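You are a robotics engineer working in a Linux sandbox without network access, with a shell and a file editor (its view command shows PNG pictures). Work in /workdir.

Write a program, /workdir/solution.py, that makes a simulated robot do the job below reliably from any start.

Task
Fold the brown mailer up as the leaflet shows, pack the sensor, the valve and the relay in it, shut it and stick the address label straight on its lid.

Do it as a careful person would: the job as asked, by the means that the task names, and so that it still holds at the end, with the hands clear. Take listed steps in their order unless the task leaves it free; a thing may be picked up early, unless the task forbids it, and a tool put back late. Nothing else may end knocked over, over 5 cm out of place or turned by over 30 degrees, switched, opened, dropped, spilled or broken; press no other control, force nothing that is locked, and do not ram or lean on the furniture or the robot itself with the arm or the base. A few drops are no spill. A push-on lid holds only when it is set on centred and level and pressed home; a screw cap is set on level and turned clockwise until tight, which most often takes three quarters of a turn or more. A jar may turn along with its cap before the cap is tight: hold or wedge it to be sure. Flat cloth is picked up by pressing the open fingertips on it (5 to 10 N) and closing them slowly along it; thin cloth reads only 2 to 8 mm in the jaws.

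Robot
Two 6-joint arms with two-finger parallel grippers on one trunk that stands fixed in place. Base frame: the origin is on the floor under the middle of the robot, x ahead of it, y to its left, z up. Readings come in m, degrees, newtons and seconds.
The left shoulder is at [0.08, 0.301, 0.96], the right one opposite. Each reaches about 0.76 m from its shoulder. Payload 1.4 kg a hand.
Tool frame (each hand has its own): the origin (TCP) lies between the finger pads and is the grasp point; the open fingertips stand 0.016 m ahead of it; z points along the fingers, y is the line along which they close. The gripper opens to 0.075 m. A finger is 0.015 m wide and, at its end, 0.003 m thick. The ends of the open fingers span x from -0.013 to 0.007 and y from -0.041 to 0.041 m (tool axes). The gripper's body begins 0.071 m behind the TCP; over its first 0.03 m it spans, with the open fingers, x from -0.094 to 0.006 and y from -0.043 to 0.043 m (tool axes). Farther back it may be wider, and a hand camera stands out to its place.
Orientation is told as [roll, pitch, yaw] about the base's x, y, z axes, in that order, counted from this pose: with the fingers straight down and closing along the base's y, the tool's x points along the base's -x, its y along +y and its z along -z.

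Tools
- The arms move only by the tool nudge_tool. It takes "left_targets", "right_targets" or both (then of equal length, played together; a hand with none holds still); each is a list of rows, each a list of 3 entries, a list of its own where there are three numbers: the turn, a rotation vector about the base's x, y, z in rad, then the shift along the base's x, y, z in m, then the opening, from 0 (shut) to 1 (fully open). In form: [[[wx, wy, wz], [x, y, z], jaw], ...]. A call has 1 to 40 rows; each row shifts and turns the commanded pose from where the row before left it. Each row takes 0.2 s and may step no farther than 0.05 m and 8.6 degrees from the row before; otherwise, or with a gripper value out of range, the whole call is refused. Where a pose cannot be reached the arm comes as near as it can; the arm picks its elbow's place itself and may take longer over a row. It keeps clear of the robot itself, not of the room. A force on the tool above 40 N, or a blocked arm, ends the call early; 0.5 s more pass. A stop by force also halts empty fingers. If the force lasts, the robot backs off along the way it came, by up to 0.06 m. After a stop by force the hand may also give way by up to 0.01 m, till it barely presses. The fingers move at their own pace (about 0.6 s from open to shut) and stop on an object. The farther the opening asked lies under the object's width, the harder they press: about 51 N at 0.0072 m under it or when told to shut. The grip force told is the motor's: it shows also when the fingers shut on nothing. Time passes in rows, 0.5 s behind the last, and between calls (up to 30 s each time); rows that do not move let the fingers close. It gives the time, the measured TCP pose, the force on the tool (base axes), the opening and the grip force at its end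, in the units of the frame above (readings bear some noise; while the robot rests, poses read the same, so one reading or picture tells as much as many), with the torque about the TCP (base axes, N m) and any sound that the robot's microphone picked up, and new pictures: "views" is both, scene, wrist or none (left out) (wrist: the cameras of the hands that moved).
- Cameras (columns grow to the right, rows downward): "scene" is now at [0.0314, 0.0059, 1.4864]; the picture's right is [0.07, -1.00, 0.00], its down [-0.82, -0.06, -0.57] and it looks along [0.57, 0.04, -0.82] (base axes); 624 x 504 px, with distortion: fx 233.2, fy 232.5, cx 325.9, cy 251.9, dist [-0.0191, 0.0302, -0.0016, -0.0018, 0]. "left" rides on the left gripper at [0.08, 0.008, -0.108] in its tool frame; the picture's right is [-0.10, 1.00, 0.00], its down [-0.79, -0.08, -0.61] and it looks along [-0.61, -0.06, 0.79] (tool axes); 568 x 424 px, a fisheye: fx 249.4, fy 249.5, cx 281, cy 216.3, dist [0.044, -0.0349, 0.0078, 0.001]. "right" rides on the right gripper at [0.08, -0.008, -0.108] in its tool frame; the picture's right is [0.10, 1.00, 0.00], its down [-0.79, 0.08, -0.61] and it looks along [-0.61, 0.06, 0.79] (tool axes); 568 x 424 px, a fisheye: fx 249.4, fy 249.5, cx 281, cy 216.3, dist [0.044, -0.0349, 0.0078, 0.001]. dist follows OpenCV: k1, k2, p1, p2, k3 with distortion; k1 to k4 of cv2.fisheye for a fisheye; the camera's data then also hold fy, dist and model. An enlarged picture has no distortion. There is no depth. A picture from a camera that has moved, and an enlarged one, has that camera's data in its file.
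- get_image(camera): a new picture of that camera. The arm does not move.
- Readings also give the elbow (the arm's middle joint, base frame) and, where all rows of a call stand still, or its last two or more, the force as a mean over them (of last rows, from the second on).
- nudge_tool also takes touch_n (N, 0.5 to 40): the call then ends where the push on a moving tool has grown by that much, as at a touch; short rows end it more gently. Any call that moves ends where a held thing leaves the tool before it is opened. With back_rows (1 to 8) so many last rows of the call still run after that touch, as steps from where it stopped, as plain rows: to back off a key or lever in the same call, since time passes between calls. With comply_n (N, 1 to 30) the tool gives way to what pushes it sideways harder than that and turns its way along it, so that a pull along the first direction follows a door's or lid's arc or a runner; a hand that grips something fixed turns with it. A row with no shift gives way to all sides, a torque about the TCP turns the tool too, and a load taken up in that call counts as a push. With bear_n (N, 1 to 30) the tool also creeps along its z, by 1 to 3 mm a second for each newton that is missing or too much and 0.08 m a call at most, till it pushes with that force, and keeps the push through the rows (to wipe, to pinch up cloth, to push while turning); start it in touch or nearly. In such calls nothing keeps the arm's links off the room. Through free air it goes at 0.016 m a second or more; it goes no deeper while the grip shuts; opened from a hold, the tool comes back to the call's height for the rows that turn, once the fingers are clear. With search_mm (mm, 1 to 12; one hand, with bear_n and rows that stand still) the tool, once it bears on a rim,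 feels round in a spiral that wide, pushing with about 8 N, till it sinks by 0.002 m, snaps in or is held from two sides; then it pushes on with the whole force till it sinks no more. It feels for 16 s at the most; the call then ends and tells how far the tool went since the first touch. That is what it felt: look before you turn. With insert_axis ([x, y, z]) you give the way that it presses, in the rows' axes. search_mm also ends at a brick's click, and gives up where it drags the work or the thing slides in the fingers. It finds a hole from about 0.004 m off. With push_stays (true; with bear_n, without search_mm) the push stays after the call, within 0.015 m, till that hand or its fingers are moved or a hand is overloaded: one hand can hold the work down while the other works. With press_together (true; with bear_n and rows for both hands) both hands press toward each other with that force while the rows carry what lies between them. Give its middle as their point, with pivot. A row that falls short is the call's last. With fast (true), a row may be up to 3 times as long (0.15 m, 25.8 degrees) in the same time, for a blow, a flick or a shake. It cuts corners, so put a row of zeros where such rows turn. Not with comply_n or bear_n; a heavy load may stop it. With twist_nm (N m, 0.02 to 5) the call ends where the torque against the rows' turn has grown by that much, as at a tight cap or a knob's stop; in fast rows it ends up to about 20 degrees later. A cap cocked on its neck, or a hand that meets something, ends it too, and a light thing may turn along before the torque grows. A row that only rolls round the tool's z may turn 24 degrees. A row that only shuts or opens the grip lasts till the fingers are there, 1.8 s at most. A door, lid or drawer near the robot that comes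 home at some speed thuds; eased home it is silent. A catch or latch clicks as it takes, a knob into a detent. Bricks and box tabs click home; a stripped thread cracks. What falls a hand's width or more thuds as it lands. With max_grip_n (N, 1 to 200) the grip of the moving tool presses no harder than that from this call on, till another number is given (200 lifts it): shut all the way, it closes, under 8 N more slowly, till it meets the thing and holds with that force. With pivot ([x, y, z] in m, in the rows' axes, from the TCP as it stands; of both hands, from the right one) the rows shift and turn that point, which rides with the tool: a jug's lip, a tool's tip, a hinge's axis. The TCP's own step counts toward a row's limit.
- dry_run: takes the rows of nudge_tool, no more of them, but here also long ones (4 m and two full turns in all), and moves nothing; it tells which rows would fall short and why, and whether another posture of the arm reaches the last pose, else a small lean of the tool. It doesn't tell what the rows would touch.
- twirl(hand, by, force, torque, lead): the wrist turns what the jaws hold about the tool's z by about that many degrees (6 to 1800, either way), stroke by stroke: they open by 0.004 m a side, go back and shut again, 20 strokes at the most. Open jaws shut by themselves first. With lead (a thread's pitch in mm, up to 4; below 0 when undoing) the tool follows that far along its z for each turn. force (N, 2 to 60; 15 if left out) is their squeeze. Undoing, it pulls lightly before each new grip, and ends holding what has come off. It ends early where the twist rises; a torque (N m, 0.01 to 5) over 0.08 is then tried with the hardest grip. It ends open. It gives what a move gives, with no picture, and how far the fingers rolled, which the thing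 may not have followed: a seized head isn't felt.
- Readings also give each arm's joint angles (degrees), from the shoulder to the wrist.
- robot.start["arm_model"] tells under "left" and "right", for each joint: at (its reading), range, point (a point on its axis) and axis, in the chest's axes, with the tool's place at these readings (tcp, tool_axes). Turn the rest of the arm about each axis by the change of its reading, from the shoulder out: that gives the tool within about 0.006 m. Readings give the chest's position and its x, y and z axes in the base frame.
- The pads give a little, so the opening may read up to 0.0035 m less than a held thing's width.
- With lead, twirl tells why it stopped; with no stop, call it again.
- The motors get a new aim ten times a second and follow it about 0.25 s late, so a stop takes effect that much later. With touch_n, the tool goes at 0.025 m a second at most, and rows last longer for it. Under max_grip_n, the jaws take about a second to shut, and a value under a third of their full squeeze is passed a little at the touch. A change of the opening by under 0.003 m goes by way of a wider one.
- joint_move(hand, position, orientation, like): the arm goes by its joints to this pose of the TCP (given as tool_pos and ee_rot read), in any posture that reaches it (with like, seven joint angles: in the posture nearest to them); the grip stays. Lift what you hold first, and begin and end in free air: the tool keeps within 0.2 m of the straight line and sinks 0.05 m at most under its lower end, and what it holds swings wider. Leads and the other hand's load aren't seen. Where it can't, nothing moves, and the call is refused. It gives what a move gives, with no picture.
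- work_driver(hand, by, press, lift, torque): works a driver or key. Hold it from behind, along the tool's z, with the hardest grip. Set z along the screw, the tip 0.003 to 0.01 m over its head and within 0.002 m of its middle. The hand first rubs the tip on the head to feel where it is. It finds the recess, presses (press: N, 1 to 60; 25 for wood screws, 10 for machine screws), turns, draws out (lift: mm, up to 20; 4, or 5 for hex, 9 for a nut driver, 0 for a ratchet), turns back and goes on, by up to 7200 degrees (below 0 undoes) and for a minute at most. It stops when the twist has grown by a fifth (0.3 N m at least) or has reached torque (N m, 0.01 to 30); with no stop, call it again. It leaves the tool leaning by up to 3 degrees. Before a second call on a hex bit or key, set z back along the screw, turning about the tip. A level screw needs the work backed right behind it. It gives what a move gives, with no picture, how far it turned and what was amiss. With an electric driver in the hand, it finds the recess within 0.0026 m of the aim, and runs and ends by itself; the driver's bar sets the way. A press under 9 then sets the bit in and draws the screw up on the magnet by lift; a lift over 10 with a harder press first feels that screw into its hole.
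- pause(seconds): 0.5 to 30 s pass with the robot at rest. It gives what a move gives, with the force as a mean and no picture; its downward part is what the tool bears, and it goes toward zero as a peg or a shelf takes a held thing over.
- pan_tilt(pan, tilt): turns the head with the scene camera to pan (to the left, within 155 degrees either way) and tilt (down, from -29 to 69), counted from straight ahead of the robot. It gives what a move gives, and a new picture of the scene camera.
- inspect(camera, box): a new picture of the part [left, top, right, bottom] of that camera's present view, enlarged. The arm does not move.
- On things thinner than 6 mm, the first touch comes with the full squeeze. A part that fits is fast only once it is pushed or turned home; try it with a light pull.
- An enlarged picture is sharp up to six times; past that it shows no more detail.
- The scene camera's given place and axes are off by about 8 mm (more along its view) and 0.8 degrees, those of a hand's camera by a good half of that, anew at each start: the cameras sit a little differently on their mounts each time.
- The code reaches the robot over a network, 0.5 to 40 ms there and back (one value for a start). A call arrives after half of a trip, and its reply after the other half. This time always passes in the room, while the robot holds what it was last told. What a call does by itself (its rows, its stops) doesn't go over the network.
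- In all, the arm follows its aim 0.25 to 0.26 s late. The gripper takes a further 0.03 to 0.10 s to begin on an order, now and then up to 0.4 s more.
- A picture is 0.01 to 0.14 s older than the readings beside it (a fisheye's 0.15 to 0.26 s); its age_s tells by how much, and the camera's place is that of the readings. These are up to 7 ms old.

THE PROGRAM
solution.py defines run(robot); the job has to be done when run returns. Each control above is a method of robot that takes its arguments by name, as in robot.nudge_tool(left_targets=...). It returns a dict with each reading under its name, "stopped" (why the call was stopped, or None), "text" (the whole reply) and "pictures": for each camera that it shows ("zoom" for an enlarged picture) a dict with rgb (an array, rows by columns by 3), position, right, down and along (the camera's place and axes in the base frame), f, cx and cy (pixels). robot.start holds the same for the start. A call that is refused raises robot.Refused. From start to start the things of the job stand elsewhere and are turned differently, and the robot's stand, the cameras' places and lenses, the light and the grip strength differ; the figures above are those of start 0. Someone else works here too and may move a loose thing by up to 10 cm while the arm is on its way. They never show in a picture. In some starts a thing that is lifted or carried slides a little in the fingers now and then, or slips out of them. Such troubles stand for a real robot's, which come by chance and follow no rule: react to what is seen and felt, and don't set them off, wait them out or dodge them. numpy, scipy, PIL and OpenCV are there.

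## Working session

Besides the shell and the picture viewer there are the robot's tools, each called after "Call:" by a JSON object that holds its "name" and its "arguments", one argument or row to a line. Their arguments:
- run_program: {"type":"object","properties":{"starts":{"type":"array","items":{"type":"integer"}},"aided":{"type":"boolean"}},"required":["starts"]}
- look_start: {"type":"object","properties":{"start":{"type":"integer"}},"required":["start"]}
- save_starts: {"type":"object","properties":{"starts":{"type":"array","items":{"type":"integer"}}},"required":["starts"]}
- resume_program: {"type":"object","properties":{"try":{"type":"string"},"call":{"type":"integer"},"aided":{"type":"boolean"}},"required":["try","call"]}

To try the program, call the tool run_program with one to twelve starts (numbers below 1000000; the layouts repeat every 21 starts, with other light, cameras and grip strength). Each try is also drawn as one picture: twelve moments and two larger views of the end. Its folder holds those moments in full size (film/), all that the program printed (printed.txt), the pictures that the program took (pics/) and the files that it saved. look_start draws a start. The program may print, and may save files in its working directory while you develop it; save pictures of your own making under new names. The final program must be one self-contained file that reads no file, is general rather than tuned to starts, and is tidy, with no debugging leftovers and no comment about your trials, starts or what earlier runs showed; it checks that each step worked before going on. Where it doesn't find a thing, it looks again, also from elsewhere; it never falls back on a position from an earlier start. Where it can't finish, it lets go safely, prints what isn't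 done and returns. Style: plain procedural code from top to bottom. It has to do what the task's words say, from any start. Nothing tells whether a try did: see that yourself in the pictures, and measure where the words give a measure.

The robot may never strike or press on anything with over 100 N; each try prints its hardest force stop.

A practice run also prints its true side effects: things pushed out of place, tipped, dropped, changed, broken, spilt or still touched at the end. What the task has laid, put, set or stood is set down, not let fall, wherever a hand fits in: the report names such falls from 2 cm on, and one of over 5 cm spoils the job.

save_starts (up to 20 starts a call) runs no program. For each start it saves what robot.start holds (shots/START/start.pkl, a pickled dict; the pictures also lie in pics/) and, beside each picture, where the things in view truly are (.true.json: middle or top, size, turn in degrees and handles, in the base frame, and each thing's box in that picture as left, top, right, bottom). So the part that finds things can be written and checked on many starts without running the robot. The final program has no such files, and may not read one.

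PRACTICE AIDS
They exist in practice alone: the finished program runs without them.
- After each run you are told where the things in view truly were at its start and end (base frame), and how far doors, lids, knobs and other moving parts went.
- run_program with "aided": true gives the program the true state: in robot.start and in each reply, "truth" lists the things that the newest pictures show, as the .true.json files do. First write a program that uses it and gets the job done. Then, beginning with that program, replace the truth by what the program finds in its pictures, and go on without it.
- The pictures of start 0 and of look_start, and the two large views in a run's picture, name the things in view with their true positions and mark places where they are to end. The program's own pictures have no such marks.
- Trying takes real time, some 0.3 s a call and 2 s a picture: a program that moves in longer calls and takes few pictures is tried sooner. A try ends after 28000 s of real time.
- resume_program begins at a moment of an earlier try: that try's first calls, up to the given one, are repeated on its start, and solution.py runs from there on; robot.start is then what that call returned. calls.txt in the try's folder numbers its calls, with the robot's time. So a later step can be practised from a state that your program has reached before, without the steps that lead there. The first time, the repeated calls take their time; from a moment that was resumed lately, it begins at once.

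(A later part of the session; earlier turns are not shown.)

```bash
cd /workdir; cat src/c_see.py src/d_move.py
```

```text
# ---------------------------------------------------------------- pictures

def camera_pose(pic):
    T = shift(1000 * np.array(pic['position']))
    u, _, v = np.linalg.svd(np.column_stack([pic['right'], pic['down'], pic['along']]))
    T[:3, :3] = u @ v
    return T


def project(pic, p):
    """Pixels of points given in the camera's axes."""
    x, y, z = np.moveaxis(p, -1, 0)
    k = pic.get('dist')
    if 'fish' in str(pic.get('model')):
        r = np.hypot(x, y) + 1e-9
        t = np.minimum(np.arctan2(r, z), 1.6)
        g = t * (1 + k[0] * t ** 2 + k[1] * t ** 4 + k[2] * t ** 6 + k[3] * t ** 8) / r
        x, y = x * g, y * g
    else:
        x, y = x / np.maximum(z, 1), y / np.maximum(z, 1)
        if k is not None:
            r = np.minimum(x * x + y * y, 4)
            g = 1 + k[0] * r + k[1] * r * r
            x, y = x * g + 2 * k[2] * x * y + k[3] * (r + 2 * x * x), y * g + k[2] * (r + 2 * y * y) + 2 * k[3] * x * y
    return np.stack([pic['cx'] + pic['f'] * x, pic['cy'] + pic.get('fy', pic['f']) * y], -1)


def sample(image, px):
    return cv2.remap(image, px.astype(np.float32), None, cv2.INTER_LINEAR, borderValue=0)


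def prepare(pic):
    """Adds to a picture how brown each pixel is, how much like the table, and where it shows anything."""
    rgb = pic['rgb'].astype(np.float32)
    red, green, blue = np.moveaxis(cv2.GaussianBlur(rgb, (0, 0), 0.8) + 4, -1, 0)
    warm, mid = np.log(red / blue), np.log(green / blue)
    valid = np.ones(warm.shape, np.uint8)
    if 'fish' in str(pic.get('model')):
        valid[:] = 0
        cv2.circle(valid, (int(pic['cx']), int(pic['cy'])), 268, 1, -1)
    grey = (valid > 0) & (blue > 50) & (warm < 0.1) & (warm > -0.45)
    if grey.any():
        warm, mid = warm - np.median(warm[grey]), mid - np.median(mid[grey])
    pic['brown'] = ((warm > 0.3) & (warm < 1.15) & (mid > 0.42 * warm) & (mid < 0.8 * warm)).astype(np.float32)
    ratio = np.median((blue / red)[pic['brown'] > 0]) if pic['brown'].any() else 0.55
    pic['pale'] = rgb[..., 2] - 0.8 * ratio * rgb[..., 0]
    pic['red'] = cv2.GaussianBlur(rgb[..., 0] - 0.4 * rgb[..., 2], (0, 0), 1)
    pic['warm'], pic['valid'] = warm, cv2.erode(valid, np.ones((5, 5), np.uint8), borderValue=0)
    return pic


def mailer_mask(pic, T, poses, scale=1):
    """The pixels that the mailer covers, with T leading from its axes to the camera's."""
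    mask = np.zeros(np.multiply(pic['valid'].shape, scale), np.uint8)
    for name, (points, _) in RIMS.items():
        px = np.clip(project(pic, at(T @ poses[name], np.concatenate([points, points.mean(0)[None]]))), -3000, 3000)
        for face in ((px + 0.5) * scale - 0.5) * 8:
            cv2.fillPoly(mask, [face.astype(np.int32)], 1, shift=3)
    return mask


def match_outline(pic, T, folds, reach):
    """Pairs points of the mailer's outline with the nearest border between card and background in the picture."""
    poses = panel_poses(folds)
    mask = mailer_mask(pic, T, poses, 2).astype(np.float32)
    names, points, px, normal = [], [], [], []
    for name, (rim, way) in RIMS.items():
        p = project(pic, at(T @ poses[name], rim))
        n = unit(project(pic, at(T @ poses[name], rim + way)) - p)[..., ::-1] * [1, -1]
        plus, minus = (sample(mask, (p + k * n) * 2 + 0.5) for k in (2.5, -2.5))
        n = n * np.sign(minus - plus)[..., None]
        outer = (np.sum((p - p[::-1]) * n, -1) > 0) & (abs(minus - plus) > 0.9)
        outer &= sample(mask, (p + 7 * n) * 2 + 0.5) < 0.1
        names += [name] * outer.sum()
        points.append(rim[outer]), px.append(p[outer]), normal.append(n[outer])
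    names, points, px, normal = np.array(names), np.vstack(points), np.vstack(px), np.vstack(normal)
    if len(px) == 0:
        return names, points, px, normal, 0
    steps = np.arange(-reach - 6, reach + 6.1, 0.5)
    line = px[:, None] + steps[:, None] * normal[:, None]
    pale, brown, valid = (sample(pic[k].astype(np.float32), line) for k in ('pale', 'brown', 'valid'))
    i = np.arange(12, len(steps) - 12)
    rise = (pale[:, i + 2] - pale[:, i - 2]) / (pale[:, i + 5] + 10).clip(10)
    good = (brown[:, i - 12] > 0.5) & (brown[:, i + 7] < 0.5) & (brown[:, i + 12] < 0.5) & (valid[:, i + 5] * valid[:, i - 12] > 0.9)
    rise = np.where(good & (rise > 0.1), pale[:, i + 2] - pale[:, i - 2], 0)
    best = np.argmax(rise / (1 + (steps[i] / reach) ** 2), 1)
    rows = np.arange(len(px))
    found = (rise[rows, best] > 0) & (best > 0) & (best < len(i) - 1)
    near = i[best][:, None] + np.arange(-3, 4)
    slope = (pale[rows[:, None], near + 1] - pale[rows[:, None], near - 1]).clip(1e-3) ** 2
    offset = (steps[near] * slope).sum(1) / slope.sum(1)
    seen = int(((valid[:, len(steps) // 2] > 0.9) & (brown[:, len(steps) // 2 - 12] > 0.5)).sum())
    return names[found], points[found], (px + offset[:, None] * normal)[found], normal[found], seen


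def match_lines(pic, T, folds, reach):
    """Pairs points of the creases, cuts and slots in view with the nearest dark lines in the picture."""
    poses = panel_poses(folds)
    lines = [line for line in LINES if all(abs(folds.get(name, 0)) < 8 for name in line[1])]
    if not lines:
        return np.array([], str), np.zeros((0, 3)), np.zeros((0, 2)), np.zeros((0, 2)), 0
    names = np.array([panel for panel, _, p in lines for _ in p])
    points = np.vstack([p for _, _, p in lines])
    here, along, across = (np.vstack([at(poses[panel], p + unit(p[1] - p[0]) @ R) for panel, _, p in lines])
                           for R in (np.zeros((3, 3)), np.eye(3), turn(Z, 90)[:3, :3]))
    px, along, across = (project(pic, at(T, p)) for p in (here, along, across))
    along = unit(along - px)
    normal = along[:, ::-1] * [1, -1]
    scale = abs(np.sum((across - px) * normal, 1))
    steps = np.arange(-reach - 1, reach + 1.1, 0.5)
    line = px[:, None] + steps[:, None] * normal[:, None]
    flank = (np.maximum(3, 5 * scale)[:, None] * normal)[:, None]
    middle, one, other = (sum(sample(pic['red'], line + k * flank + j * along[:, None]) for j in (-2, 0, 2)) for k in (0, 1, -1))
    clear = np.min([sample(pic['brown'] * pic['valid'], line + k * flank) for k in (1.3, -1.3)], 0) > 0.9
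    depth = np.where(clear, 1 - middle / np.minimum(one, other).clip(10), 0)
    best = np.argmax(depth / (1 + (steps / reach) ** 2), 1)
    deepest = depth[np.arange(len(px)), best]
    weight = (depth - 0.5 * deepest[:, None]).clip(0) * (abs(steps - steps[best, None]) < 2 + 3 * scale[:, None])
    offset = weight @ steps / (weight.sum(1) + 1e-9)
    seen = clear[:, len(steps) // 2] & (scale > 0.5) & ~hidden(here, inv(T)[:3, 3], poses)
    found = seen & (deepest > 0.05) & (best > 0) & (best < len(steps) - 1)
    return names[found], points[found], (px + offset[:, None] * normal)[found], normal[found], int(seen.sum())


def match(pic, T, folds, reach):
    edges, lines = match_outline(pic, T, folds, reach), match_lines(pic, T, folds, min(reach, 10))
    if reach > 12:
        return edges
    return (*[np.concatenate(pair) for pair in zip(edges[:4], lines[:4])], edges[4] + lines[4])


def outline_misses(pic, T, folds, pairs):
    names, points, px, normal, _ = pairs
    poses = panel_poses(folds)
    moved = np.empty_like(points)
    for name in set(names):
        moved[names == name] = at(poses[name], points[names == name])
    return np.sum((project(pic, at(T, moved)) - px) * normal, 1)


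def fit_shape(pic, explain, spread):
    """Finds rough numbers v, within three times their spread, for which the mailer covers the brown of a picture."""
    worth = pic['brown'] - 0.4

    def score(v):
        (T,), folds = explain(v)
        return (mailer_mask(pic, T, panel_poses(folds)) * worth).sum() - 30 * np.sum((v / spread) ** 2)

    v = np.zeros(len(spread))
    for size in (1, 0.5, 0.25, 0.12):
        for step in size * np.diag(spread)[spread > 1.9]:
            v = max((v + k * step for k in (0, 1, -1, 2, -2)), key=score)
    return v


def fit_outline(pics, explain, spread, reaches, start=0):
    """Finds the numbers v, each about as large as its spread, for which explain(v) lays the mailer on the pictures.

    explain gives the mailer's pose in each camera, and its folds. Returned are v and the share of the
    outline in view that fits.
    """
    spread = np.asarray(spread, float)
    v = np.zeros(len(spread)) + start

    def misses(v):
        poses, folds = explain(v)
        return np.concatenate([outline_misses(p, T, folds, m) for p, T, m in zip(pics, poses, matches)])

    for reach in reaches:
        poses, folds = explain(v)
        matches = [match(p, T, folds, reach) for p, T in zip(pics, poses)]
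        miss = misses(v)
        J = np.column_stack([(misses(v + 0.05 * e) - miss) / 0.05 for e in np.eye(len(v))])
        step = np.zeros(len(v))
        for width in reach * np.array([1, 0.6, 0.4, 0.3, 0.25, 0.25]):
            weight = 1 / (1 + ((miss + J @ step) / width) ** 2) ** 2 / (4 * width) ** 2
            information = J.T @ (J * weight[:, None])
            step = -np.linalg.solve(information + np.diag(spread ** -2), J.T @ (weight * miss) + v / spread ** 2)
        v = v + step
    return v, (abs(misses(v)) < 1.3).sum() / max(sum(m[4] for m in matches), 100)


# ---------------------------------------------------------------- moving the arms

LOW = np.array([-148, -88, 15, -88, 2, -118.0])
HIGH = np.array([173, 118, 175, 88, 178, 118.0])
STIFFNESS = np.radians([80, 80, 80, 10, 10, 10]) * 1000  # N mm a degree
FRICTION = np.array([0.35, 1.15, 0.9, 0.85, 0.65, 0.62])  # degrees by which a joint trails its command
TIP = np.array([0, 0, 16.0])
OPEN = 75.0


class Failed(Exception):
    """A step did not work."""


def require(condition, trouble):
    if not condition:
        raise Failed(trouble)


def call(name, **arguments):
    reply = getattr(S['robot'], name)(**arguments)
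    if 'left_tool_pos' in reply:
        S['reply'] = reply
    return reply


def begin(robot):
    S.update(robot=robot, reply=robot.start, box=np.eye(4), folds={}, scene=np.eye(4), place=None, carried=None, pinch=None)
    for h in SIDE:
        T = read_pose(h, robot.start)
        S[h] = dict(command=T, q=joints_for(h, T), lead=np.zeros(6), offsets=np.zeros(6), local=np.zeros(6),
                    trim=np.zeros(6), jaw=OPEN, way=way(T), mount=MOUNT[h])


def read_joints(h):
    return joints_for(h, read_pose(h, S['reply']))


def tool_pose(h):
    """Where the hand truly is."""
    return twist_at(forward(h, read_joints(h) + S[h]['offsets']), S[h]['local'])


def twist_at(T, v):
    """A tool pose shifted by v[:3] and turned by v[3:] about its tip, in base axes."""
    return shift(v[:3]) @ turn(v[3:], np.linalg.norm(v[3:]), at(T, TIP)) @ T


def gap(h):
    return 1000 * S['reply'][h + '_finger_gap']


def way(pose, point=TIP, force=(0, 0, 0), jaw=None, free=False):
    """A pose to pass, with the force that the tool's point is to push with; a free one is reached joint by joint."""
    return dict(pose=pose, point=np.array(point, float), force=np.array(force, float), jaw=jaw, free=free)


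def aim(place, fingers, closing, point=TIP, force=(0, 0, 0), frame=None, **more):
    """The way that puts a point of the tool at a place; everything is given in the mailer's axes or another frame."""
    frame = S['box'] if frame is None else frame
    z = unit(fingers)
    y = unit(closing - z * (z @ closing))
    T = np.eye(4)
    T[:3, :3] = np.column_stack([np.cross(y, z), y, z])
    return way(frame @ shift(place) @ T @ shift(-np.array(point)), point, frame[:3, :3] @ force, **more)


def shifted(w, by=(0, 0, 0), force=None, frame=None, **more):
    """The same way, moved along the mailer's axes or with another force."""
    R = (S['box'] if frame is None else frame)[:3, :3]
    return {**w, 'pose': shift(R @ by) @ w['pose'], 'force': w['force'] if force is None else R @ force,
            'jaw': None, 'free': False, **more}


def margin(h, pose):
    """By how many degrees the joints stay inside their ranges."""
    q = joints_for(h, pose) - S[h]['offsets']
    return min((q - LOW).min(), (HIGH - q).min(), q[2] - 20)


def leeway(h, pose, trunk=193):
    """How much room a pose leaves at the joints, over the table and before the trunk; 3 mm count as a degree."""
    x, y, z = np.vstack([chain(h, joints_for(h, pose))[0][3:5], at(pose, [[88, 0, -120], [-96, 45, -70], [-96, -45, -70]])]).T
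    ahead = np.where(abs(y) > 230, 99, x - trunk + 20 * (z > 1010))
    return min(margin(h, pose), (z.min() - TABLE - 13) / 3, ahead.min() / 3)


def between(h, a, b, step):
    """The ways of single rows from a to b."""
    start, end = at(a['pose'], b['point']), at(b['pose'], b['point'])
    spin = rotvec(b['pose'] @ inv(a['pose']))
    qa, qb = joints_for(h, a['pose']), joints_for(h, b['pose'])
    angle = np.linalg.norm(qb - qa) if b['free'] else np.linalg.norm(spin)
    n = int(max(np.linalg.norm(end - start) / step, angle / min(7.5, 0.6 * step),
                np.linalg.norm(b['force'] - a['force']) / 2.5)) + 1
    ways = []
    for t in np.arange(1, n + 1) / n:
        pose = (forward(h, qa + t * (qb - qa)) if b['free'] else
                shift(t * (end - start)) @ turn(spin, t * np.linalg.norm(spin), start) @ a['pose'])
        ways.append({**b, 'pose': pose, 'force': a['force'] + t * (b['force'] - a['force'])})
    return ways


def command_for(h, w):
    """The command that brings the soft, rubbing joints to a way."""
    arm = S[h]
    q = joints_for(h, twist_at(w['pose'], arm['trim'] - arm['local'])) - arm['offsets']
    arm['lead'] = np.clip(arm['lead'] + 8 * (q - arm['q']), -FRICTION, FRICTION)
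    arm['q'], arm['way'] = q, w
    points, axes, T = chain(h, q)
    load = np.cross(axes, at(T, w['point']) - points) @ w['force'] / STIFFNESS
    return forward(h, np.clip(q + arm['lead'] + load, LOW + 0.5, HIGH - 0.5))


def move(step=30, rest=0, options=None, **ways):
    """Takes one or both hands along their ways, by about step mm a row; two hands keep in time way by way."""
    goals = []
    for i in range(max(map(len, ways.values()))):
        paths = {h: between(h, S[h]['way'], w[i], step) if i < len(w) else [S[h]['way']] for h, w in ways.items()}
        n = max(map(len, paths.values()))
        for k in range(n):
            goals.append({})
            for h, path in paths.items():
                w = path[-(-(k + 1) * len(path) // n) - 1]
                S[h]['jaw'] = S[h]['jaw'] if w['jaw'] is None else w['jaw']
                goals[-1][h] = command_for(h, w), S[h]['jaw']
    return play(goals + goals[-1:] * rest, options or {}, 2 if step <= 15 else 0)


def play(goals, options, bumps):
    """Sends the hands through commanded poses and openings, going on after so many stops; returns all that the robot said."""
    said = ''
    while goals:
        rows, reached = {h: [] for h in goals[0]}, []
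        command = {h: S[h]['command'] for h in rows}
        for i, goal in enumerate(goals):
            steps = {h: np.r_[(T - command[h])[:3, 3], rotvec(T @ inv(command[h]))] for h, (T, _) in goal.items()}
            parts = int(max(max(np.linalg.norm(v[:3]) / 49, np.linalg.norm(v[3:]) / 8.5) for v in steps.values())) + 1
            if len(reached) + parts > 40:
                break
            for _ in range(parts):
                for h, v in steps.items():
                    rows[h].append([list(np.radians(v[3:] / parts)), list(v[:3] / parts / 1000), goal[h][1] / OPEN])
                    command[h] = shift(v[:3] / parts) @ turn(v[3:], np.linalg.norm(v[3:]) / parts, command[h][:3, 3]) @ command[h]
                reached.append((i, dict(command)))
        reply = call('nudge_tool', **{h + '_targets': r for h, r in rows.items()}, **options)
        said += reply['text']
        cut = re.search(r'(?:stopped in|as the arm can:) row (\d+)', reply['text'])
        row = int(cut[1]) - 1 if cut else len(reached) - 1
        for h in rows:
            before, goal = reached[row - 1][1][h] if row else S[h]['command'], reached[row][1][h]
            short = re.search(h + r' hand out of reach.*?short by ([\d.]+) m and ([\d.]+) deg', reply['text'])
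            S[h]['command'] = stopped_short(before, goal, short) if short else goal
        if 'out of reach' in reply['text'] and not reply['stopped']:
            require(all(apart(S[h]['command'], goals[reached[row][0]][h][0]) < 70 for h in rows), 'a hand cannot get to its place')
        goals = goals[reached[row][0] + (not reply['stopped']):]
        if reply['stopped']:
            goals = [{h: (S[h]['command'], S[h]['jaw']) for h in SIDE} | goal for goal in goals]
            for h in SIDE:
                S[h]['command'] = read_pose(h, reply)
            bumps -= 'held thing left' not in reply['stopped']
            require(bumps >= 0, 'a move ended short: ' + reply['stopped'])
    return said


def apart(a, b):
    """How far two poses are apart, with 3 mm for each degree."""
    return np.linalg.norm((b - a)[:3, 3]) + 3 * np.linalg.norm(rotvec(b @ inv(a)))


def stopped_short(a, b, short):
    """Where the command stands after a row from a to b has fallen short."""
    t = np.clip(1 - (1000 * float(short[1]) + 3 * float(short[2])) / (apart(a, b) + 1e-9), 0, 1)
    spin = rotvec(b @ inv(a))
    return shift(t * (b - a)[:3, 3]) @ turn(spin, t * np.linalg.norm(spin), a[:3, 3]) @ a


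def miss(h):
    """How far the tool's point is from its way, in the mailer's axes."""
    w = S[h]['way']
    return S['box'][:3, :3].T @ (at(tool_pose(h), w['point']) - at(w['pose'], w['point']))


def where(h, point=None):
    """The place of a point of the tool in the mailer's axes."""
    return at(inv(S['box']) @ tool_pose(h), S[h]['way']['point'] if point is None else point)


def settle(h, axes=(1, 1, 1), close=0.8, tries=3):
    """Corrects the command till the hand is on its way along the given axes of the mailer."""
    for _ in range(tries):
        off = S['box'][:3, :3] @ (miss(h) * axes)
        tilt = rotvec(tool_pose(h) @ inv(S[h]['way']['pose']))
        if np.linalg.norm(off) < close:
            return
        S[h]['trim'] = np.clip(S[h]['trim'] - 0.7 * np.r_[off, tilt], -25, 25)
        move(**{h: [S[h]['way']]})


def approach(h, ways):
    """Goes along ways twice, the second time corrected by what the hand has missed their end by."""
    move(step=8, **{h: ways})
    S[h]['trim'][:3] -= S['box'][:3, :3] @ miss(h)
    move(step=8, **{h: ways})


def travel(**ways):
    """Takes hands through free air."""
    for h in ways:
        S[h]['trim'] = np.zeros(6)
    move(step=45, **{h: [{**w, 'free': True} for w in path] for h, path in ways.items()})


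def parked(h):
    return way(shift(270, 400 * SIDE[h], 960) @ DOWN, jaw=OPEN)


def ready(h):
    """The way over the table from which a hand goes out to the parts."""
    return way(shift(330, min(330, S['edge'] - 110) if h == 'left' else -330, 920) @ DOWN)


def aside(h):
    """The way on which an arm hides nothing of the table."""
    return way(shift(200, 470 * SIDE[h], 1010) @ turn(Z, 30 * SIDE[h]) @ DOWN, jaw=OPEN)
```

```bash
cd /workdir; cat src/e_find.py src/f_fold.py
```

```text
# ---------------------------------------------------------------- finding the mailer, and where the hands truly are

MOUNT = {'left': twist(np.array([79.8, 7.9, -107.3, -28.43, -31.37, 91.77])),
         'right': twist(np.array([79.8, -7.9, -107.3, -30.55, -27.72, 81.10]))}
FINGER_EDGE = np.array([(6.5, 44.5, -8), (6, 40, 16), (6, 37.5, 16), (-6, 37.5, 16), (-27, 38, -8)])


def picture(camera):
    call('pause', seconds=0.5)
    return prepare(dict(call('get_image', camera=camera)['pictures'][camera]))


def scene_camera(pic):
    return camera_pose(pic) @ S['scene']


def hand_camera(h):
    return tool_pose(h) @ S[h]['mount']


def enlarged(place, half):
    """An enlarged picture of what the scene camera sees round a place."""
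    view = S['view']
    p = at(inv(scene_camera(view)), place)
    u, v = project(view, p)
    size = view['f'] * half / p[2]
    height, width = view['rgb'].shape[:2]
    box = np.clip([u - size, v - 0.8 * size, u + size, v + 0.8 * size], 0, [width - 1, height - 1] * 2)
    return prepare(dict(call('inspect', camera='scene', box=[int(b) for b in box])['pictures']['zoom']))


def from_above(pic, camera, image, height=0, scale=3):
    """An image of a camera laid on the table's plane; rows run along x and columns along y, scale mm each."""
    x, y = np.mgrid[100:900:scale, -700:700:scale].astype(float)
    return sample(image, project(pic, at(inv(camera), np.stack([x, y, np.full_like(x, TABLE + height)], -1))))


def find_blank(pic):
    """The pose of the flat blank, by trying its shape at every turn."""
    brown = from_above(pic, scene_camera(pic), pic['brown'], scale=5)
    brown = np.pad(2 * brown - 1, 70, constant_values=-1)
    best = (-1e9, None)
    for yaw in range(0, 360, 4):
        shape = np.zeros((141, 141), np.float32)
        for _, _, _, outline in PANELS.values():
            corners = np.array(outline) @ turn(Z, yaw)[:2, :2].T / 5 + 70
            cv2.fillPoly(shape, [np.round(corners[:, ::-1]).astype(np.int32)], 1)
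        _, score, _, (j, i) = cv2.minMaxLoc(cv2.matchTemplate(brown, shape, cv2.TM_CCORR))
        if score / shape.sum() > best[0]:
            best = (score / shape.sum(), flat_pose(100 + 5 * i, -700 + 5 * j, yaw))
    return best[1] if best[0] > 0.3 else None


def fit_mount(h, pic):
    """The hand camera's place on the hand, from the open fingertips in front of the card."""
    rgb = pic['rgb'].astype(np.float32)
    red = rgb[..., 0] - 0.8 * rgb[..., 2]
    t = np.r_[np.arange(0.1, 0.95, 0.07), 1.3, 1.5, 1.7, np.arange(3.1, 3.95, 0.07)]
    edge = np.column_stack([np.interp(t, range(5), c) for c in FINGER_EDGE.T])
    ahead = np.column_stack([np.interp(t + 0.01, range(5), c) for c in FINGER_EDGE.T])
    edge, ahead = (np.vstack([e, e * [1, -1, 1]]) for e in (edge, ahead))
    v = np.zeros(3)

    def pixels(v, points=edge):
        return project(pic, at(inv(shift(v) @ MOUNT[h]), points))

    for reach in (14, 10, 5, 3, 3):
        px = pixels(v)
        normal = unit(pixels(v, ahead) - px)[:, ::-1] * [-1, 1] * np.sign(edge[:, 1:2])
        steps = np.arange(-reach, reach + 0.1, 0.25)
        line = px[:, None] + steps[:, None] * normal[:, None]
        rise = (sample(red, line + normal[:, None]) - sample(red, line - normal[:, None])).clip(0)
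        rise *= (rise > 0.6 * rise.max(1, keepdims=True)) & (abs(steps - steps[rise.argmax(1), None]) < 2)
        good = rise.max(1) > 0.4 * np.percentile(rise.max(1), 80)
        found = px + normal * ((rise @ steps) / (rise.sum(1) + 1e-9))[:, None]
        fit = least_squares(lambda v: np.r_[np.sum((pixels(v) - found) * normal, 1)[good], v / 10], v,
                            loss='cauchy', f_scale=reach / 5)
        v = fit.x
    return shift(v) @ MOUNT[h] if (abs(fit.fun) < 1).sum() > 0.7 * len(edge) else None


def sight(pic, camera, box):
    """The flat blank's pose in a camera, from a guess that may be some degrees off."""
    pivot = shift(0, 0, -200 if 'dist' in pic else 0)

    def explain(v):
        return [inv(camera @ pivot @ twist(v) @ inv(pivot)) @ box], {}

    v, share = fit_outline([pic], explain, [15] * 3 + [4] * 3, (40, 40, 30, 20, 12, 7, 4, 3, 3))
    return explain(v)[0][0] if share > 0.5 else None


def find_mailer():
    """Finds the flat blank with the scene camera, and by it that camera's true height and tilt."""
    for pan, tilt in ((0, 58), (15, 50), (-15, 64)):
        S['view'] = prepare(dict(call('pan_tilt', pan=pan, tilt=tilt)['pictures']['scene']))
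        box = find_blank(S['view'])
        if box is None:
            continue
        pic = enlarged(at(box, [0, 70, 0]), 330)
        T = sight(pic, scene_camera(pic), box)
        if T is not None:
            S['box'] = box
            return pic, T
    raise Failed('the flat mailer is not to be seen')


def calibrate(scene_pic, scene_sight):
    """Finds the offsets of all joints and the cameras' true places from views of the flat blank."""
    views = []
    centre = at(S['box'], [0, 30, 0])
    for h, s in SIDE.items():
        mounts = []
        for yaw, lean, height in ((20, (0, 0), 70), (80, (0, -0.3), 90), (-35, (0.3, -0.2), 100), (45, (0.1, 0), 60)):
            frame = flat_pose(np.clip(centre[0], 380, 440), s * max(s * centre[1] + 20, -30), -s * yaw)
            travel(**{h: [aim([-40, 0, height], [lean[0], s * lean[1], -1], Y, frame=frame, jaw=OPEN)]})
            pic = picture(h)
            mounts.append(fit_mount(h, pic))
            T = sight(pic, hand_camera(h), S['box'])
            if T is not None:
                views.append((h, read_joints(h), T))
        travel(**{h: [aside(h)]})
        mounts = [m for m in mounts if m is not None]
        if not mounts or sum(v[0] == h for v in views) < 2:
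            raise Failed('the %s camera does not show the blank and the fingers' % h)
        S[h]['mount'] = shift(np.median([m[:3, 3] for m in mounts], 0) - MOUNT[h][:3, 3]) @ MOUNT[h]

    def misses(v):
        box = S['box'] @ flat_pose(*v[:3], 0)
        scene = inv(camera_pose(scene_pic)) @ box @ inv(scene_sight)
        out = [scene[:3, 3] / 6, rotvec(scene) / 0.5, v[3:] / 2]
        for h, q, T in views:
            seen = box @ inv(S[h]['mount'] @ T)
            told = forward(h, q + (v[3:9] if h == 'left' else v[9:]))
            out += [(seen - told)[:3, 3] / 1.5, rotvec(seen @ inv(told)) / [0.4, 0.4, 0.8], (seen - forward(h, q))[:3, 3] / 10]
        return np.concatenate(out)

    fit = least_squares(misses, np.zeros(15), loss='soft_l1')
    v = fit.x
    S['box'] = S['box'] @ flat_pose(*v[:3], 0)
    S['scene'] = inv(camera_pose(scene_pic)) @ S['box'] @ inv(scene_sight)
    for h, offsets in (('left', v[3:9]), ('right', v[9:])):
        S[h]['offsets'] = offsets
        S[h]['way'] = way(forward(h, S[h]['q'] + offsets))
    debug('calibration', v[3:9], v[9:], [S[h]['mount'][:3, 3] - MOUNT[h][:3, 3] for h in SIDE], round(np.sqrt(np.mean(fit.fun ** 2)), 2), len(views))


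def look(h=None, moved=3, unsure=None, half=290, needed=True):
    """Updates the mailer's pose and unsure folds from the scene camera, or these and the hand's pose from its camera.

    Returns the share of the outline that fits; a needed look fails where that is small.
    """
    unsure = unsure or {}
    pic = picture(h) if h else enlarged(at(S['box'], [0, 40, 60]), half)
    if h:
        S[h]['local'] = np.zeros(6)
    camera = tool_pose(h) if h else scene_camera(pic)

    def state(v):
        folds = {**S['folds'], **{name: S['folds'].get(name, 0) + a for name, a in zip(unsure, v[9:])}}
        return S['box'] @ flat_pose(*v[:3], 0), folds

    def explain(v):
        box, folds = state(v)
        return [inv(twist_at(camera, v[3:9]) @ S[h]['mount'] if h else camera @ twist(v[3:9])) @ box], folds

    own = np.array([1.5, 1.5, 2, 0.6, 0.6, 1] if h else [0.3] * 3 + [0.03] * 3)
    share, v = 0, None
    for far, loose in ((moved, 1), (moved, 5)) if h else ((moved, 1), (20, 1), (50, 1)):
        spread = np.r_[far, far, min(far / 2.5, 12), loose * own, list(unsure.values())]
        fit = (fit_outline([pic], explain, spread, (30, 20) * (loose > 1) + (20, 12, 7, 4, 3, 3)) if h else
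               fit_outline([pic], explain, spread, (12, 7, 4, 3, 3), fit_shape(pic, explain, spread)))
        if v is None or fit[1] > share + 0.1:
            v, share = fit
        if share > (0.8 if h else 0.6):
            break
    debug('look', h or '', v[:3], v[3:9] if h else dict(zip(unsure, [round(state(v)[1][k]) for k in unsure])), round(share, 2), overlay=(pic, explain(v)[0][0], state(v)[1]))
    if share > 0.4:
        S['box'], S['folds'] = state(v)
        if h:
            S[h]['local'] = v[3:9]
    if h:
        S[h]['way'] = {**S[h]['way'], 'pose': twist_at(forward(h, S[h]['q'] + S[h]['offsets']), S[h]['local'] - S[h]['trim'])}
    require(share > 0.4 or not needed, 'the mailer does not look as it should')
    return share


# ---------------------------------------------------------------- creasing the flat blank

OTHER = {'left': 'right', 'right': 'left'}
LETTER = {'left': 'L', 'right': 'R'}


def park():
    travel(**{h: [parked(h)] for h in SIDE})


def check(moved=8, **unsure):
    """Parks the hands and looks at the mailer; the keywords tell by how much its folds may differ from what was meant."""
    park()
    return look(moved=moved, unsure=unsure)


def fold(name):
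    return S['folds'].get(name, 0)


def lift(height=70, **jaws):
    """Takes the load off the named hands, sets their jaws, and raises them."""
    ways = {h: shifted(S[h]['way'], force=np.zeros(3)) for h in jaws}
    move(**{h: [w] + [{**w, 'jaw': jaws[h]}] * (3 if abs(jaws[h] - S[h]['jaw']) > 3 else 0) + [shifted(w, height * Z)]
            for h, w in ways.items()})


def stretch(h, x, y):
    """How far the fingers have to slant ahead, as a tangent, for the hand to reach down to a place on the mailer."""
    return np.clip((np.linalg.norm(at(S['box'], [x, y, 0])[:2] - [60, 300 * SIDE[h]]) - 490) / 170, 0, 0.6)


def crease(h, hinge, out, closing, length, force, slant):
    """A flap that hand h folds: a point of its hinge, the way to its free edge, the force that it takes there,
    and how the fingers slant along the hinge."""
    return dict(h=h, hinge=np.array([*hinge, CARD / 2]), out=out, closing=closing, length=length, force=force, slant=slant)


def on_flap(c, angle, inset=0, push=0, turning=0, drop=0, lean=4.5, jaw=OPEN):
    """The way that puts the outer finger's pad under a flap at an angle, pushing toward its hinge and round it."""
    out = c['out']
    along, normal = out * cos(angle) + Z * sin(angle), Z * cos(angle) - out * sin(angle)
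    place = c['hinge'] + (c['length'] - inset) * along - CARD / 2 * normal - drop * Z
    slant = c['slant'] * (1 + 0.75 * np.clip((angle - 10) / 50, 0, 1))
    sign = out @ c['closing']
    return aim(place, -out * sin(lean) - Z * cos(lean) + slant, sign * (out * cos(lean) - Z * sin(lean)),
               [min(5, 30 * np.linalg.norm(slant)), sign * jaw / 2, 16], turning * normal - push * along, jaw=jaw)


def pin(h, x, y, lean, ahead=0, force=16):
    """The way of shut fingers that hold the card down."""
    return aim([x, y, CARD + 1], [SIDE[h] * sin(lean), ahead, -cos(lean)], -X, force=-force * Z, jaw=0)


def idle(w, up=0, **more):
    """The same way without its force, and higher."""
    return shifted(w, up * Z, np.zeros(3), **more)


def pinned(h, hold, ways, step=8):
    """Moves hand h, while the other one holds the card down and leans against its push."""
    leaning = [{**hold, 'force': hold['force'] + w['force'] * [-0.7, -0.7, 0]} for w in ways]
    return move(step=step, **{h: ways, OTHER[h]: leaning})


def set_down(h, w, hold, jaw=0, height=80):
    """Brings hand h close over its way w, and the other one to its hold, which it comes to with that opening."""
    g = OTHER[h]
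    travel(**{h: [idle(w, height, jaw=w['jaw']), idle(w, 25)], g: [idle(hold, height, jaw=jaw), idle(hold, 30)]})
    before = S['box']
    look(h)
    w, hold = ({**v, 'pose': S['box'] @ inv(before) @ v['pose']} for v in (w, hold))
    move(step=6, **{h: [idle(w, 8)], g: [idle(hold)] + [idle(hold, jaw=0)] * (3 if jaw else 0) + [hold]})
    settle(h, close=1.2)
    return hold


def catch_edge(c, hold, top, push):
    """Lifts a flat flap by the friction of one pad on its edge, far enough for it to stay off the table."""
    h, force = c['h'], c['force']
    for attempt in range(4):
        start = on_flap(c, 0, -6)
        pinned(h, hold, [start, shifted(start, force=-5 * Z), on_flap(c, 0, -6, 1, -3), on_flap(c, 0, 0, 3, -3),
                         on_flap(c, 0, 0, push, -5)], 4)
        debug('in', miss(h))
        rise = np.degrees(np.array([0, 4.5, 14, 28]) / c['length'])
        for angle, share in zip(rise, (-0.55, 0.17, 0.45, 0.72)):
            pinned(h, hold, [on_flap(c, angle, 0, push, share * force)], 5)
        pinned(h, hold, [on_flap(c, (rise[-1] + top) / 2, 0, push, force), on_flap(c, top, 0, push, force)], 7)
        caught = -miss(h) @ c['out'] < 22
        debug('catch', caught, miss(h))
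        pinned(h, hold, [on_flap(c, top), on_flap(c, 0.7 * top, -6), on_flap(c, 0.3 * top, -10)], 12)
        if caught:
            return
    raise Failed('the edge of a flap slips off the finger')


def swept(c, angle, effort=1, jaw=24):
    """The way of the finger that takes a flap round: under its edge at first, then on its outer face."""
    t = np.clip((angle - 45) / 40, 0, 1)
    drop = min(12, c['length'] * sin(min(angle, 90)) - 1.5) * (1 - t)
    return on_flap(c, angle, 13 * t, effort * (3.5 - 2.8 * t), effort * c['force'] * (1 + 0.15 * t), drop, 18,
                   OPEN + t * (jaw - OPEN))


def sweep(c, rest, top):
    """The ways that take a flap from where it rests to an angle."""
    under = swept(c, rest, 0)
    ways = [shifted(under, 10 * c['out'], jaw=under['jaw']), shifted(under, force=-2.5 * c['out'])]
    ways += [swept(c, a) for a in np.linspace(rest + 12, min(top, 168), int((top - rest) / 13))]
    return ways + [on_flap(c, 172, 10, -0.5 * c['force'], 4 + 2.5 * c['force'], 0, 18, 24)] * (top == 180)


def let_go(c, top, bottom):
    return [swept(c, a, 0) for a in range(top, bottom - 1, -15)]


def crease_back_ear(h):
    s = SIDE[h]
    ear = crease(h, (-90 * s, 85), -s * X, -X, 54, 2.6, 0.7 * stretch(h, -50 * s, 85) * Y)
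    rest = fold('back_ear' + LETTER[h])
    hold = set_down(h, on_flap(ear, 0, -6) if rest < 9 else sweep(ear, rest, 180)[0],
                    pin(OTHER[h], 38 * s, 85, 17, max(0.45, stretch(OTHER[h], 35 * s, 90)), 14))
    if rest < 9:
        catch_edge(ear, hold, 45, 7)
    pinned(h, hold, sweep(ear, max(rest, 12), 180), 9)
    pinned(h, hold, let_go(ear, 160, 70), 14)
    lift(**{h: S[h]['jaw'], OTHER[h]: 0})
    S['folds']['back_ear' + LETTER[h]] = 90


def wall_frame(wall, angle):
    """The mailer's axes, turned along with the front or the back wall."""
    t = 1 if wall == 'back' else -1
    return S['box'] @ turn(t * X, angle, np.array([0, 59 * t, CARD / 2]))


def start_front_crease():
    """Pins the front wall and tilts the rest of the blank up by an ear: the wall then stays off the table."""
    grasp, hold = aim([-90, 85, 25], stretch('left', -75, 95) * Y - Z, -X), pin('right', 35, -73, 12)
    travel(left=[idle(grasp, 70, jaw=40)], right=[idle(hold, 90, jaw=0), idle(hold, 20)])
    move(step=10, left=[grasp], right=[idle(hold), hold])
    move(rest=2, left=[{**grasp, 'jaw': 0}])
    debug('pinch', gap('left'), miss('left'))
    require(gap('left') > 0.8, 'the fingers have missed the ear')

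    def tilted(angle, force):
        T = wall_frame('front', -angle) @ inv(S['box'])
        return {**grasp, 'pose': T @ grasp['pose'], 'force': T[:3, 2] * force}

    move(step=12, left=[tilted(a, min(3.2, a / 4)) for a in (12, 24, 38)])
    debug('tilted', miss('left'))
    move(step=15, left=[tilted(24, 0), tilted(12, 0), tilted(6, 0), tilted(0, -1)],
         right=[shifted(hold, force=-8 * Z), idle(hold), idle(hold, 10), idle(hold, 25)])
    lift(left=40, right=0)
    S['folds']['front'] = 12


def crease_front():
    wall = crease('left', (-38, -59), -Y, Y, 65, 4.5, 0.4 * X)
    rest = fold('front')
    hold = set_down('left', sweep(wall, rest, 180)[0], pin('right', 15, -18, 50))
    if rest < 35:
        pinned('left', hold, sweep(wall, rest, 90) + let_go(wall, 80, 35))
    far = pin('right', 22, 30, 50)
    move(step=10, right=[idle(hold), idle(hold, 15), idle(far, 15), idle(far), far])
    pinned('left', far, sweep(wall, max(rest, 40), 180))
    debug('178', miss('left'))
    pinned('left', far, let_go(wall, 165, 60), 12)
    lift(left=S['left']['jaw'], right=0)
    S['folds'].update(front=86, front_earL=-39, front_earR=-39)


def crease_front_ear(h):
    """Pushes a front ear round till it lies on the wall, which the other hand holds."""
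    s = SIDE[h]

    def behind(angle, force):
        along, normal = -s * X * cos(angle) + Y * sin(angle), s * X * sin(angle) + Y * cos(angle)
        return aim([-90 * s, -60, 38] + 40 * along - 7 * normal, [0.3 * s, 0.02, -1] + 0.3 * normal, -X, force=force * normal, jaw=0)

    rest = int(fold('front_ear' + LETTER[h]))
    hold = aim([55 * s, -61, 40], [-0.45 * s, 0, -1], -s * Y, force=-12 * Z, jaw=0)
    hold = set_down(h, behind(rest - 30, 0), hold, jaw=40)
    pinned(h, hold, [behind(rest - 30, 0), behind(rest, 1)] + [behind(a, 3) for a in range(rest + 20, 165, 15)] + [behind(175, 6)], 9)
    debug('ear', miss(h))
    pinned(h, hold, [behind(a, 0) for a in range(160, 59, -20)], 14)
    lift(**{h: 0, OTHER[h]: 30})
    S['folds']['front_ear' + LETTER[h]] = 90


# ---------------------------------------------------------------- rolling the side walls

def rolling(h, angle, effort=1):
    """The way of the finger that takes a side flap up (to 90) and its inner wall over and down (to 270).

    The other finger comes down behind the outer wall.
    """
    out = -SIDE[h] * X

    def toward(a):
        return out * cos(a) + Z * sin(a)

    rise, over = min(angle, 90), max(angle - 90, 0)
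    place = (93 * out + CARD / 2 * Z + 65.5 * toward(rise) + 6.5 * toward(rise + over / 2) + 44 * toward(angle)
             - np.interp(angle, [18, 35, 55], [14, 8, 2.5]) * toward(angle + 90) + 22 * Y)
    lean = np.interp(angle, [55, 90, 150, 180, 225, 245], [50, 32, 30, 22, 6, -6])
    jaw = np.interp(angle, [85, 135, 180, 200, 225, 250, 270], [0, 60, 58, 50, 40, 24, 12])
    force = (np.interp(angle, [85, 105, 200, 240], [2, 4.5, 4.5, 2]) * toward(angle + 90)
             - np.interp(angle, [30, 90, 130, 170], [0.5, 2, 1, 0]) * toward(angle))
    force = force if angle < 190 else force * Z
    return aim(place, -out * sin(lean) - Z * cos(lean) + np.interp(angle, [20, 70], [0.4, 0.9]) * Y,
               SIDE[h] * (out * cos(lean) - Z * sin(lean)),
               [0, -SIDE[h] * (jaw / 2 + np.interp(angle, [150, 210], [2.5, 0])), 16], effort * force, jaw=jaw)


def crease_side(h):
    """Gets a pad under a side flap while the other hand lifts the mailer by its front wall, and creases the flap.

    Returns the way of that other hand, which still holds the wall.
    """
    s, g = SIDE[h], OTHER[h]

    def under(angle, force):
        along, normal = -s * X * cos(angle) + Z * sin(angle), s * X * sin(angle) + Z * cos(angle)
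        lean, jaw = np.interp(angle, [40, 90], [50, 30]), np.interp(angle, [45, 85], [OPEN, 45])
        return aim([-93 * s, -15, 0] + 131 * along, [s * sin(lean), np.interp(angle, [15, 60], [0.15, 0.5]), -cos(lean)], -X,
                   [0, s * jaw / 2, -8], force * (normal - 0.25 * along), jaw=jaw)

    beside = shifted(under(14, 0), -34 * s * X, jaw=OPEN)
    hold = set_down(h, beside, aim([42 * s, -61, 38], [-0.7 * s, 0, -1], -s * Y, force=-2 * Z, jaw=0), jaw=36)
    move(step=14, **{h: [beside, under(14, 0)], g: [idle(hold, 56)] * 2})
    hold = shifted(hold, force=-14 * Z)
    move(step=10, **{h: [under(14, 0.5), under(14, 1.2), under(14, 1.4)], g: [idle(hold, 25), idle(hold), hold]})
    debug('down')
    pinned(h, hold, [under(a, 2) for a in range(22, 93, 10)], 12)
    debug('up', miss(h))
    pinned(h, hold, [under(a, 0) for a in (80, 60, 45, 30)] + [shifted(under(30, 0), [-75 * s, 0, 20])], 20)
    S['folds']['outer' + LETTER[h]] = 42
    return hold


def on_back_ear(h, angle, lean, force=(0, 0, 0)):
    """The way that pinches a back ear while its wall stands at an angle."""
    place = at(inv(S['box']) @ wall_frame('back', angle), [-90 * SIDE[h], 95, 27])
    return aim(place, [0, sin(lean), -cos(lean)], -X, force=force, jaw=0)


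def raise_back(h):
    """Stands the back wall up by its ear, in several goes, and returns the way that holds it so."""
    g = OTHER[h]
    hold = pin(g, 35 * SIDE[h], -12, 18, 0.5)
    rest = fold('back')
    travel(**{h: [idle(on_back_ear(h, rest, 12), 80, jaw=36)], g: [idle(hold, 150, jaw=0), idle(hold, 40)]})
    move(step=12, **{g: [idle(hold), shifted(hold, force=-9 * Z)]})
    for _ in range(8):
        lean = next(a for a in range(-2, 40, 2) if margin(h, idle(on_back_ear(h, rest, a), 15)['pose']) > 3)
        grasp = on_back_ear(h, rest, lean)
        move(step=14, **{h: [idle(grasp, 12, jaw=36), idle(grasp)]})
        settle(h, close=2, tries=2)
        move(rest=2, **{h: [grasp]})
        require(gap(h) > 0.8, 'the fingers have missed the ear')
        spin = min(56 - lean, 87 - rest)
        ways = [on_back_ear(h, rest + a, lean + a, -6 * Z) for a in np.linspace(0, spin, 6)]
        move(step=11, **{h: ways})
        rep(h, 'raised')
        S['folds']['back'] = rest + spin
        look(moved=4, unsure={'back': 5}, needed=False)
        lean += spin
        if lean + 87 - S['folds']['back'] < 58:
            break
        move(step=15, **{h: [idle(w) for w in ways[-2:1:-1]] + [idle(ways[2], jaw=36)] * 2})
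        rest = 0.56 * S['folds']['back'] - 11
    lift(140, **{g: 0})
    travel(**{g: [parked(g)]})
    for _ in range(4):
        lean += 87 - S['folds']['back']
        S['folds']['back'] = 87
        held = on_back_ear(h, 87, lean, -10 * Z)
        move(step=8, **{h: [held]})
        look(moved=4, unsure={'back': 4}, needed=False)
        if abs(S['folds']['back'] - 87) < 2:
            return held
    raise Failed('the back wall does not stand up')


def roll_side(h, hold):
    """Stands a creased side flap up, turns its inner wall over and down, and squeezes it till the tabs click."""
    beside = shifted(rolling(h, 28, 0), -25 * SIDE[h] * X, jaw=0)
    travel(**{h: [shifted(beside, [-20 * SIDE[h], 0, 90], jaw=0), beside]})
    pinned(h, hold, [rolling(h, 28, 0)] + [rolling(h, a, np.clip((a - 40) / 45, 0.1, 1)) for a in range(36, 91, 9)], 12)
    debug('up', miss(h))
    pinned(h, hold, [rolling(h, a) for a in range(105, 181, 15)], 10)
    debug('level', miss(h))
    pinned(h, hold, [rolling(h, a) for a in range(195, 241, 15)], 8)
    debug('down', miss(h), gap(h)); peek('down')
    pinned(h, hold, [rolling(h, a) for a in (250, 260, 270)], 6)
    clicked = seat_tabs(h)
    lift(90, **{h: 36})
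    lift(90, **{OTHER[h]: 36})
    S['folds'].update({name + LETTER[h]: 90 for name in ('outer', 'top', 'inner')})
    return clicked


def seat_tabs(h):
    """Squeezes a rolled wall, then slides down it till the palm presses its tabs home; tells whether they clicked."""
    def astride(z, inward, force=0, jaw=0):
        w = aim([-89.5 * SIDE[h], 25, z], [-SIDE[h] * sin(inward), 1, -cos(inward)],
                [-cos(inward), 0, SIDE[h] * sin(inward)], force=-force * Z, jaw=jaw)
        return {**w, 'point': np.array([7, 0, -55.0])}

    said = ''
    for inward in (4, 10, 10):
        if said:
            move(step=10, **{h: [astride(22, inward, jaw=28)] * 2})
        said += move(step=6, rest=4, **{h: [astride(26, inward)]})
        rep(h, 'squeezed'); debug('')
        if gap(h) < 11:
            said += move(step=6, rest=1, options=dict(max_grip_n=8), **{h: [astride(26, -2)]})
            said += move(step=6, rest=2, **{h: [astride(14, -2, 8), astride(14, -2, 20)]})
            rep(h, 'pressed'); debug('')
        move(step=10, options=dict(max_grip_n=200), **{h: [astride(20, -2, jaw=gap(h) + 4)]})
        if 'click' in said:
            return True
    return False


def press_side(h):
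    """Presses a rolled wall down from above; tells whether its tabs clicked."""
    top = aim([-87.5 * SIDE[h], -5, 69], 0.35 * Y - Z, SIDE[h] * Y, jaw=0)
    above = shifted(top, [-30 * SIDE[h], -30, 70], jaw=0)
    travel(**{h: [above, shifted(top, 12 * Z)]})
    settle(h, close=1)
    said = move(step=6, rest=2, **{h: [shifted(top, force=-3 * Z), shifted(top, force=-20 * Z)]})
    move(step=15, **{h: [idle(top), idle(top, 15), above]})
    return 'click' in said
```

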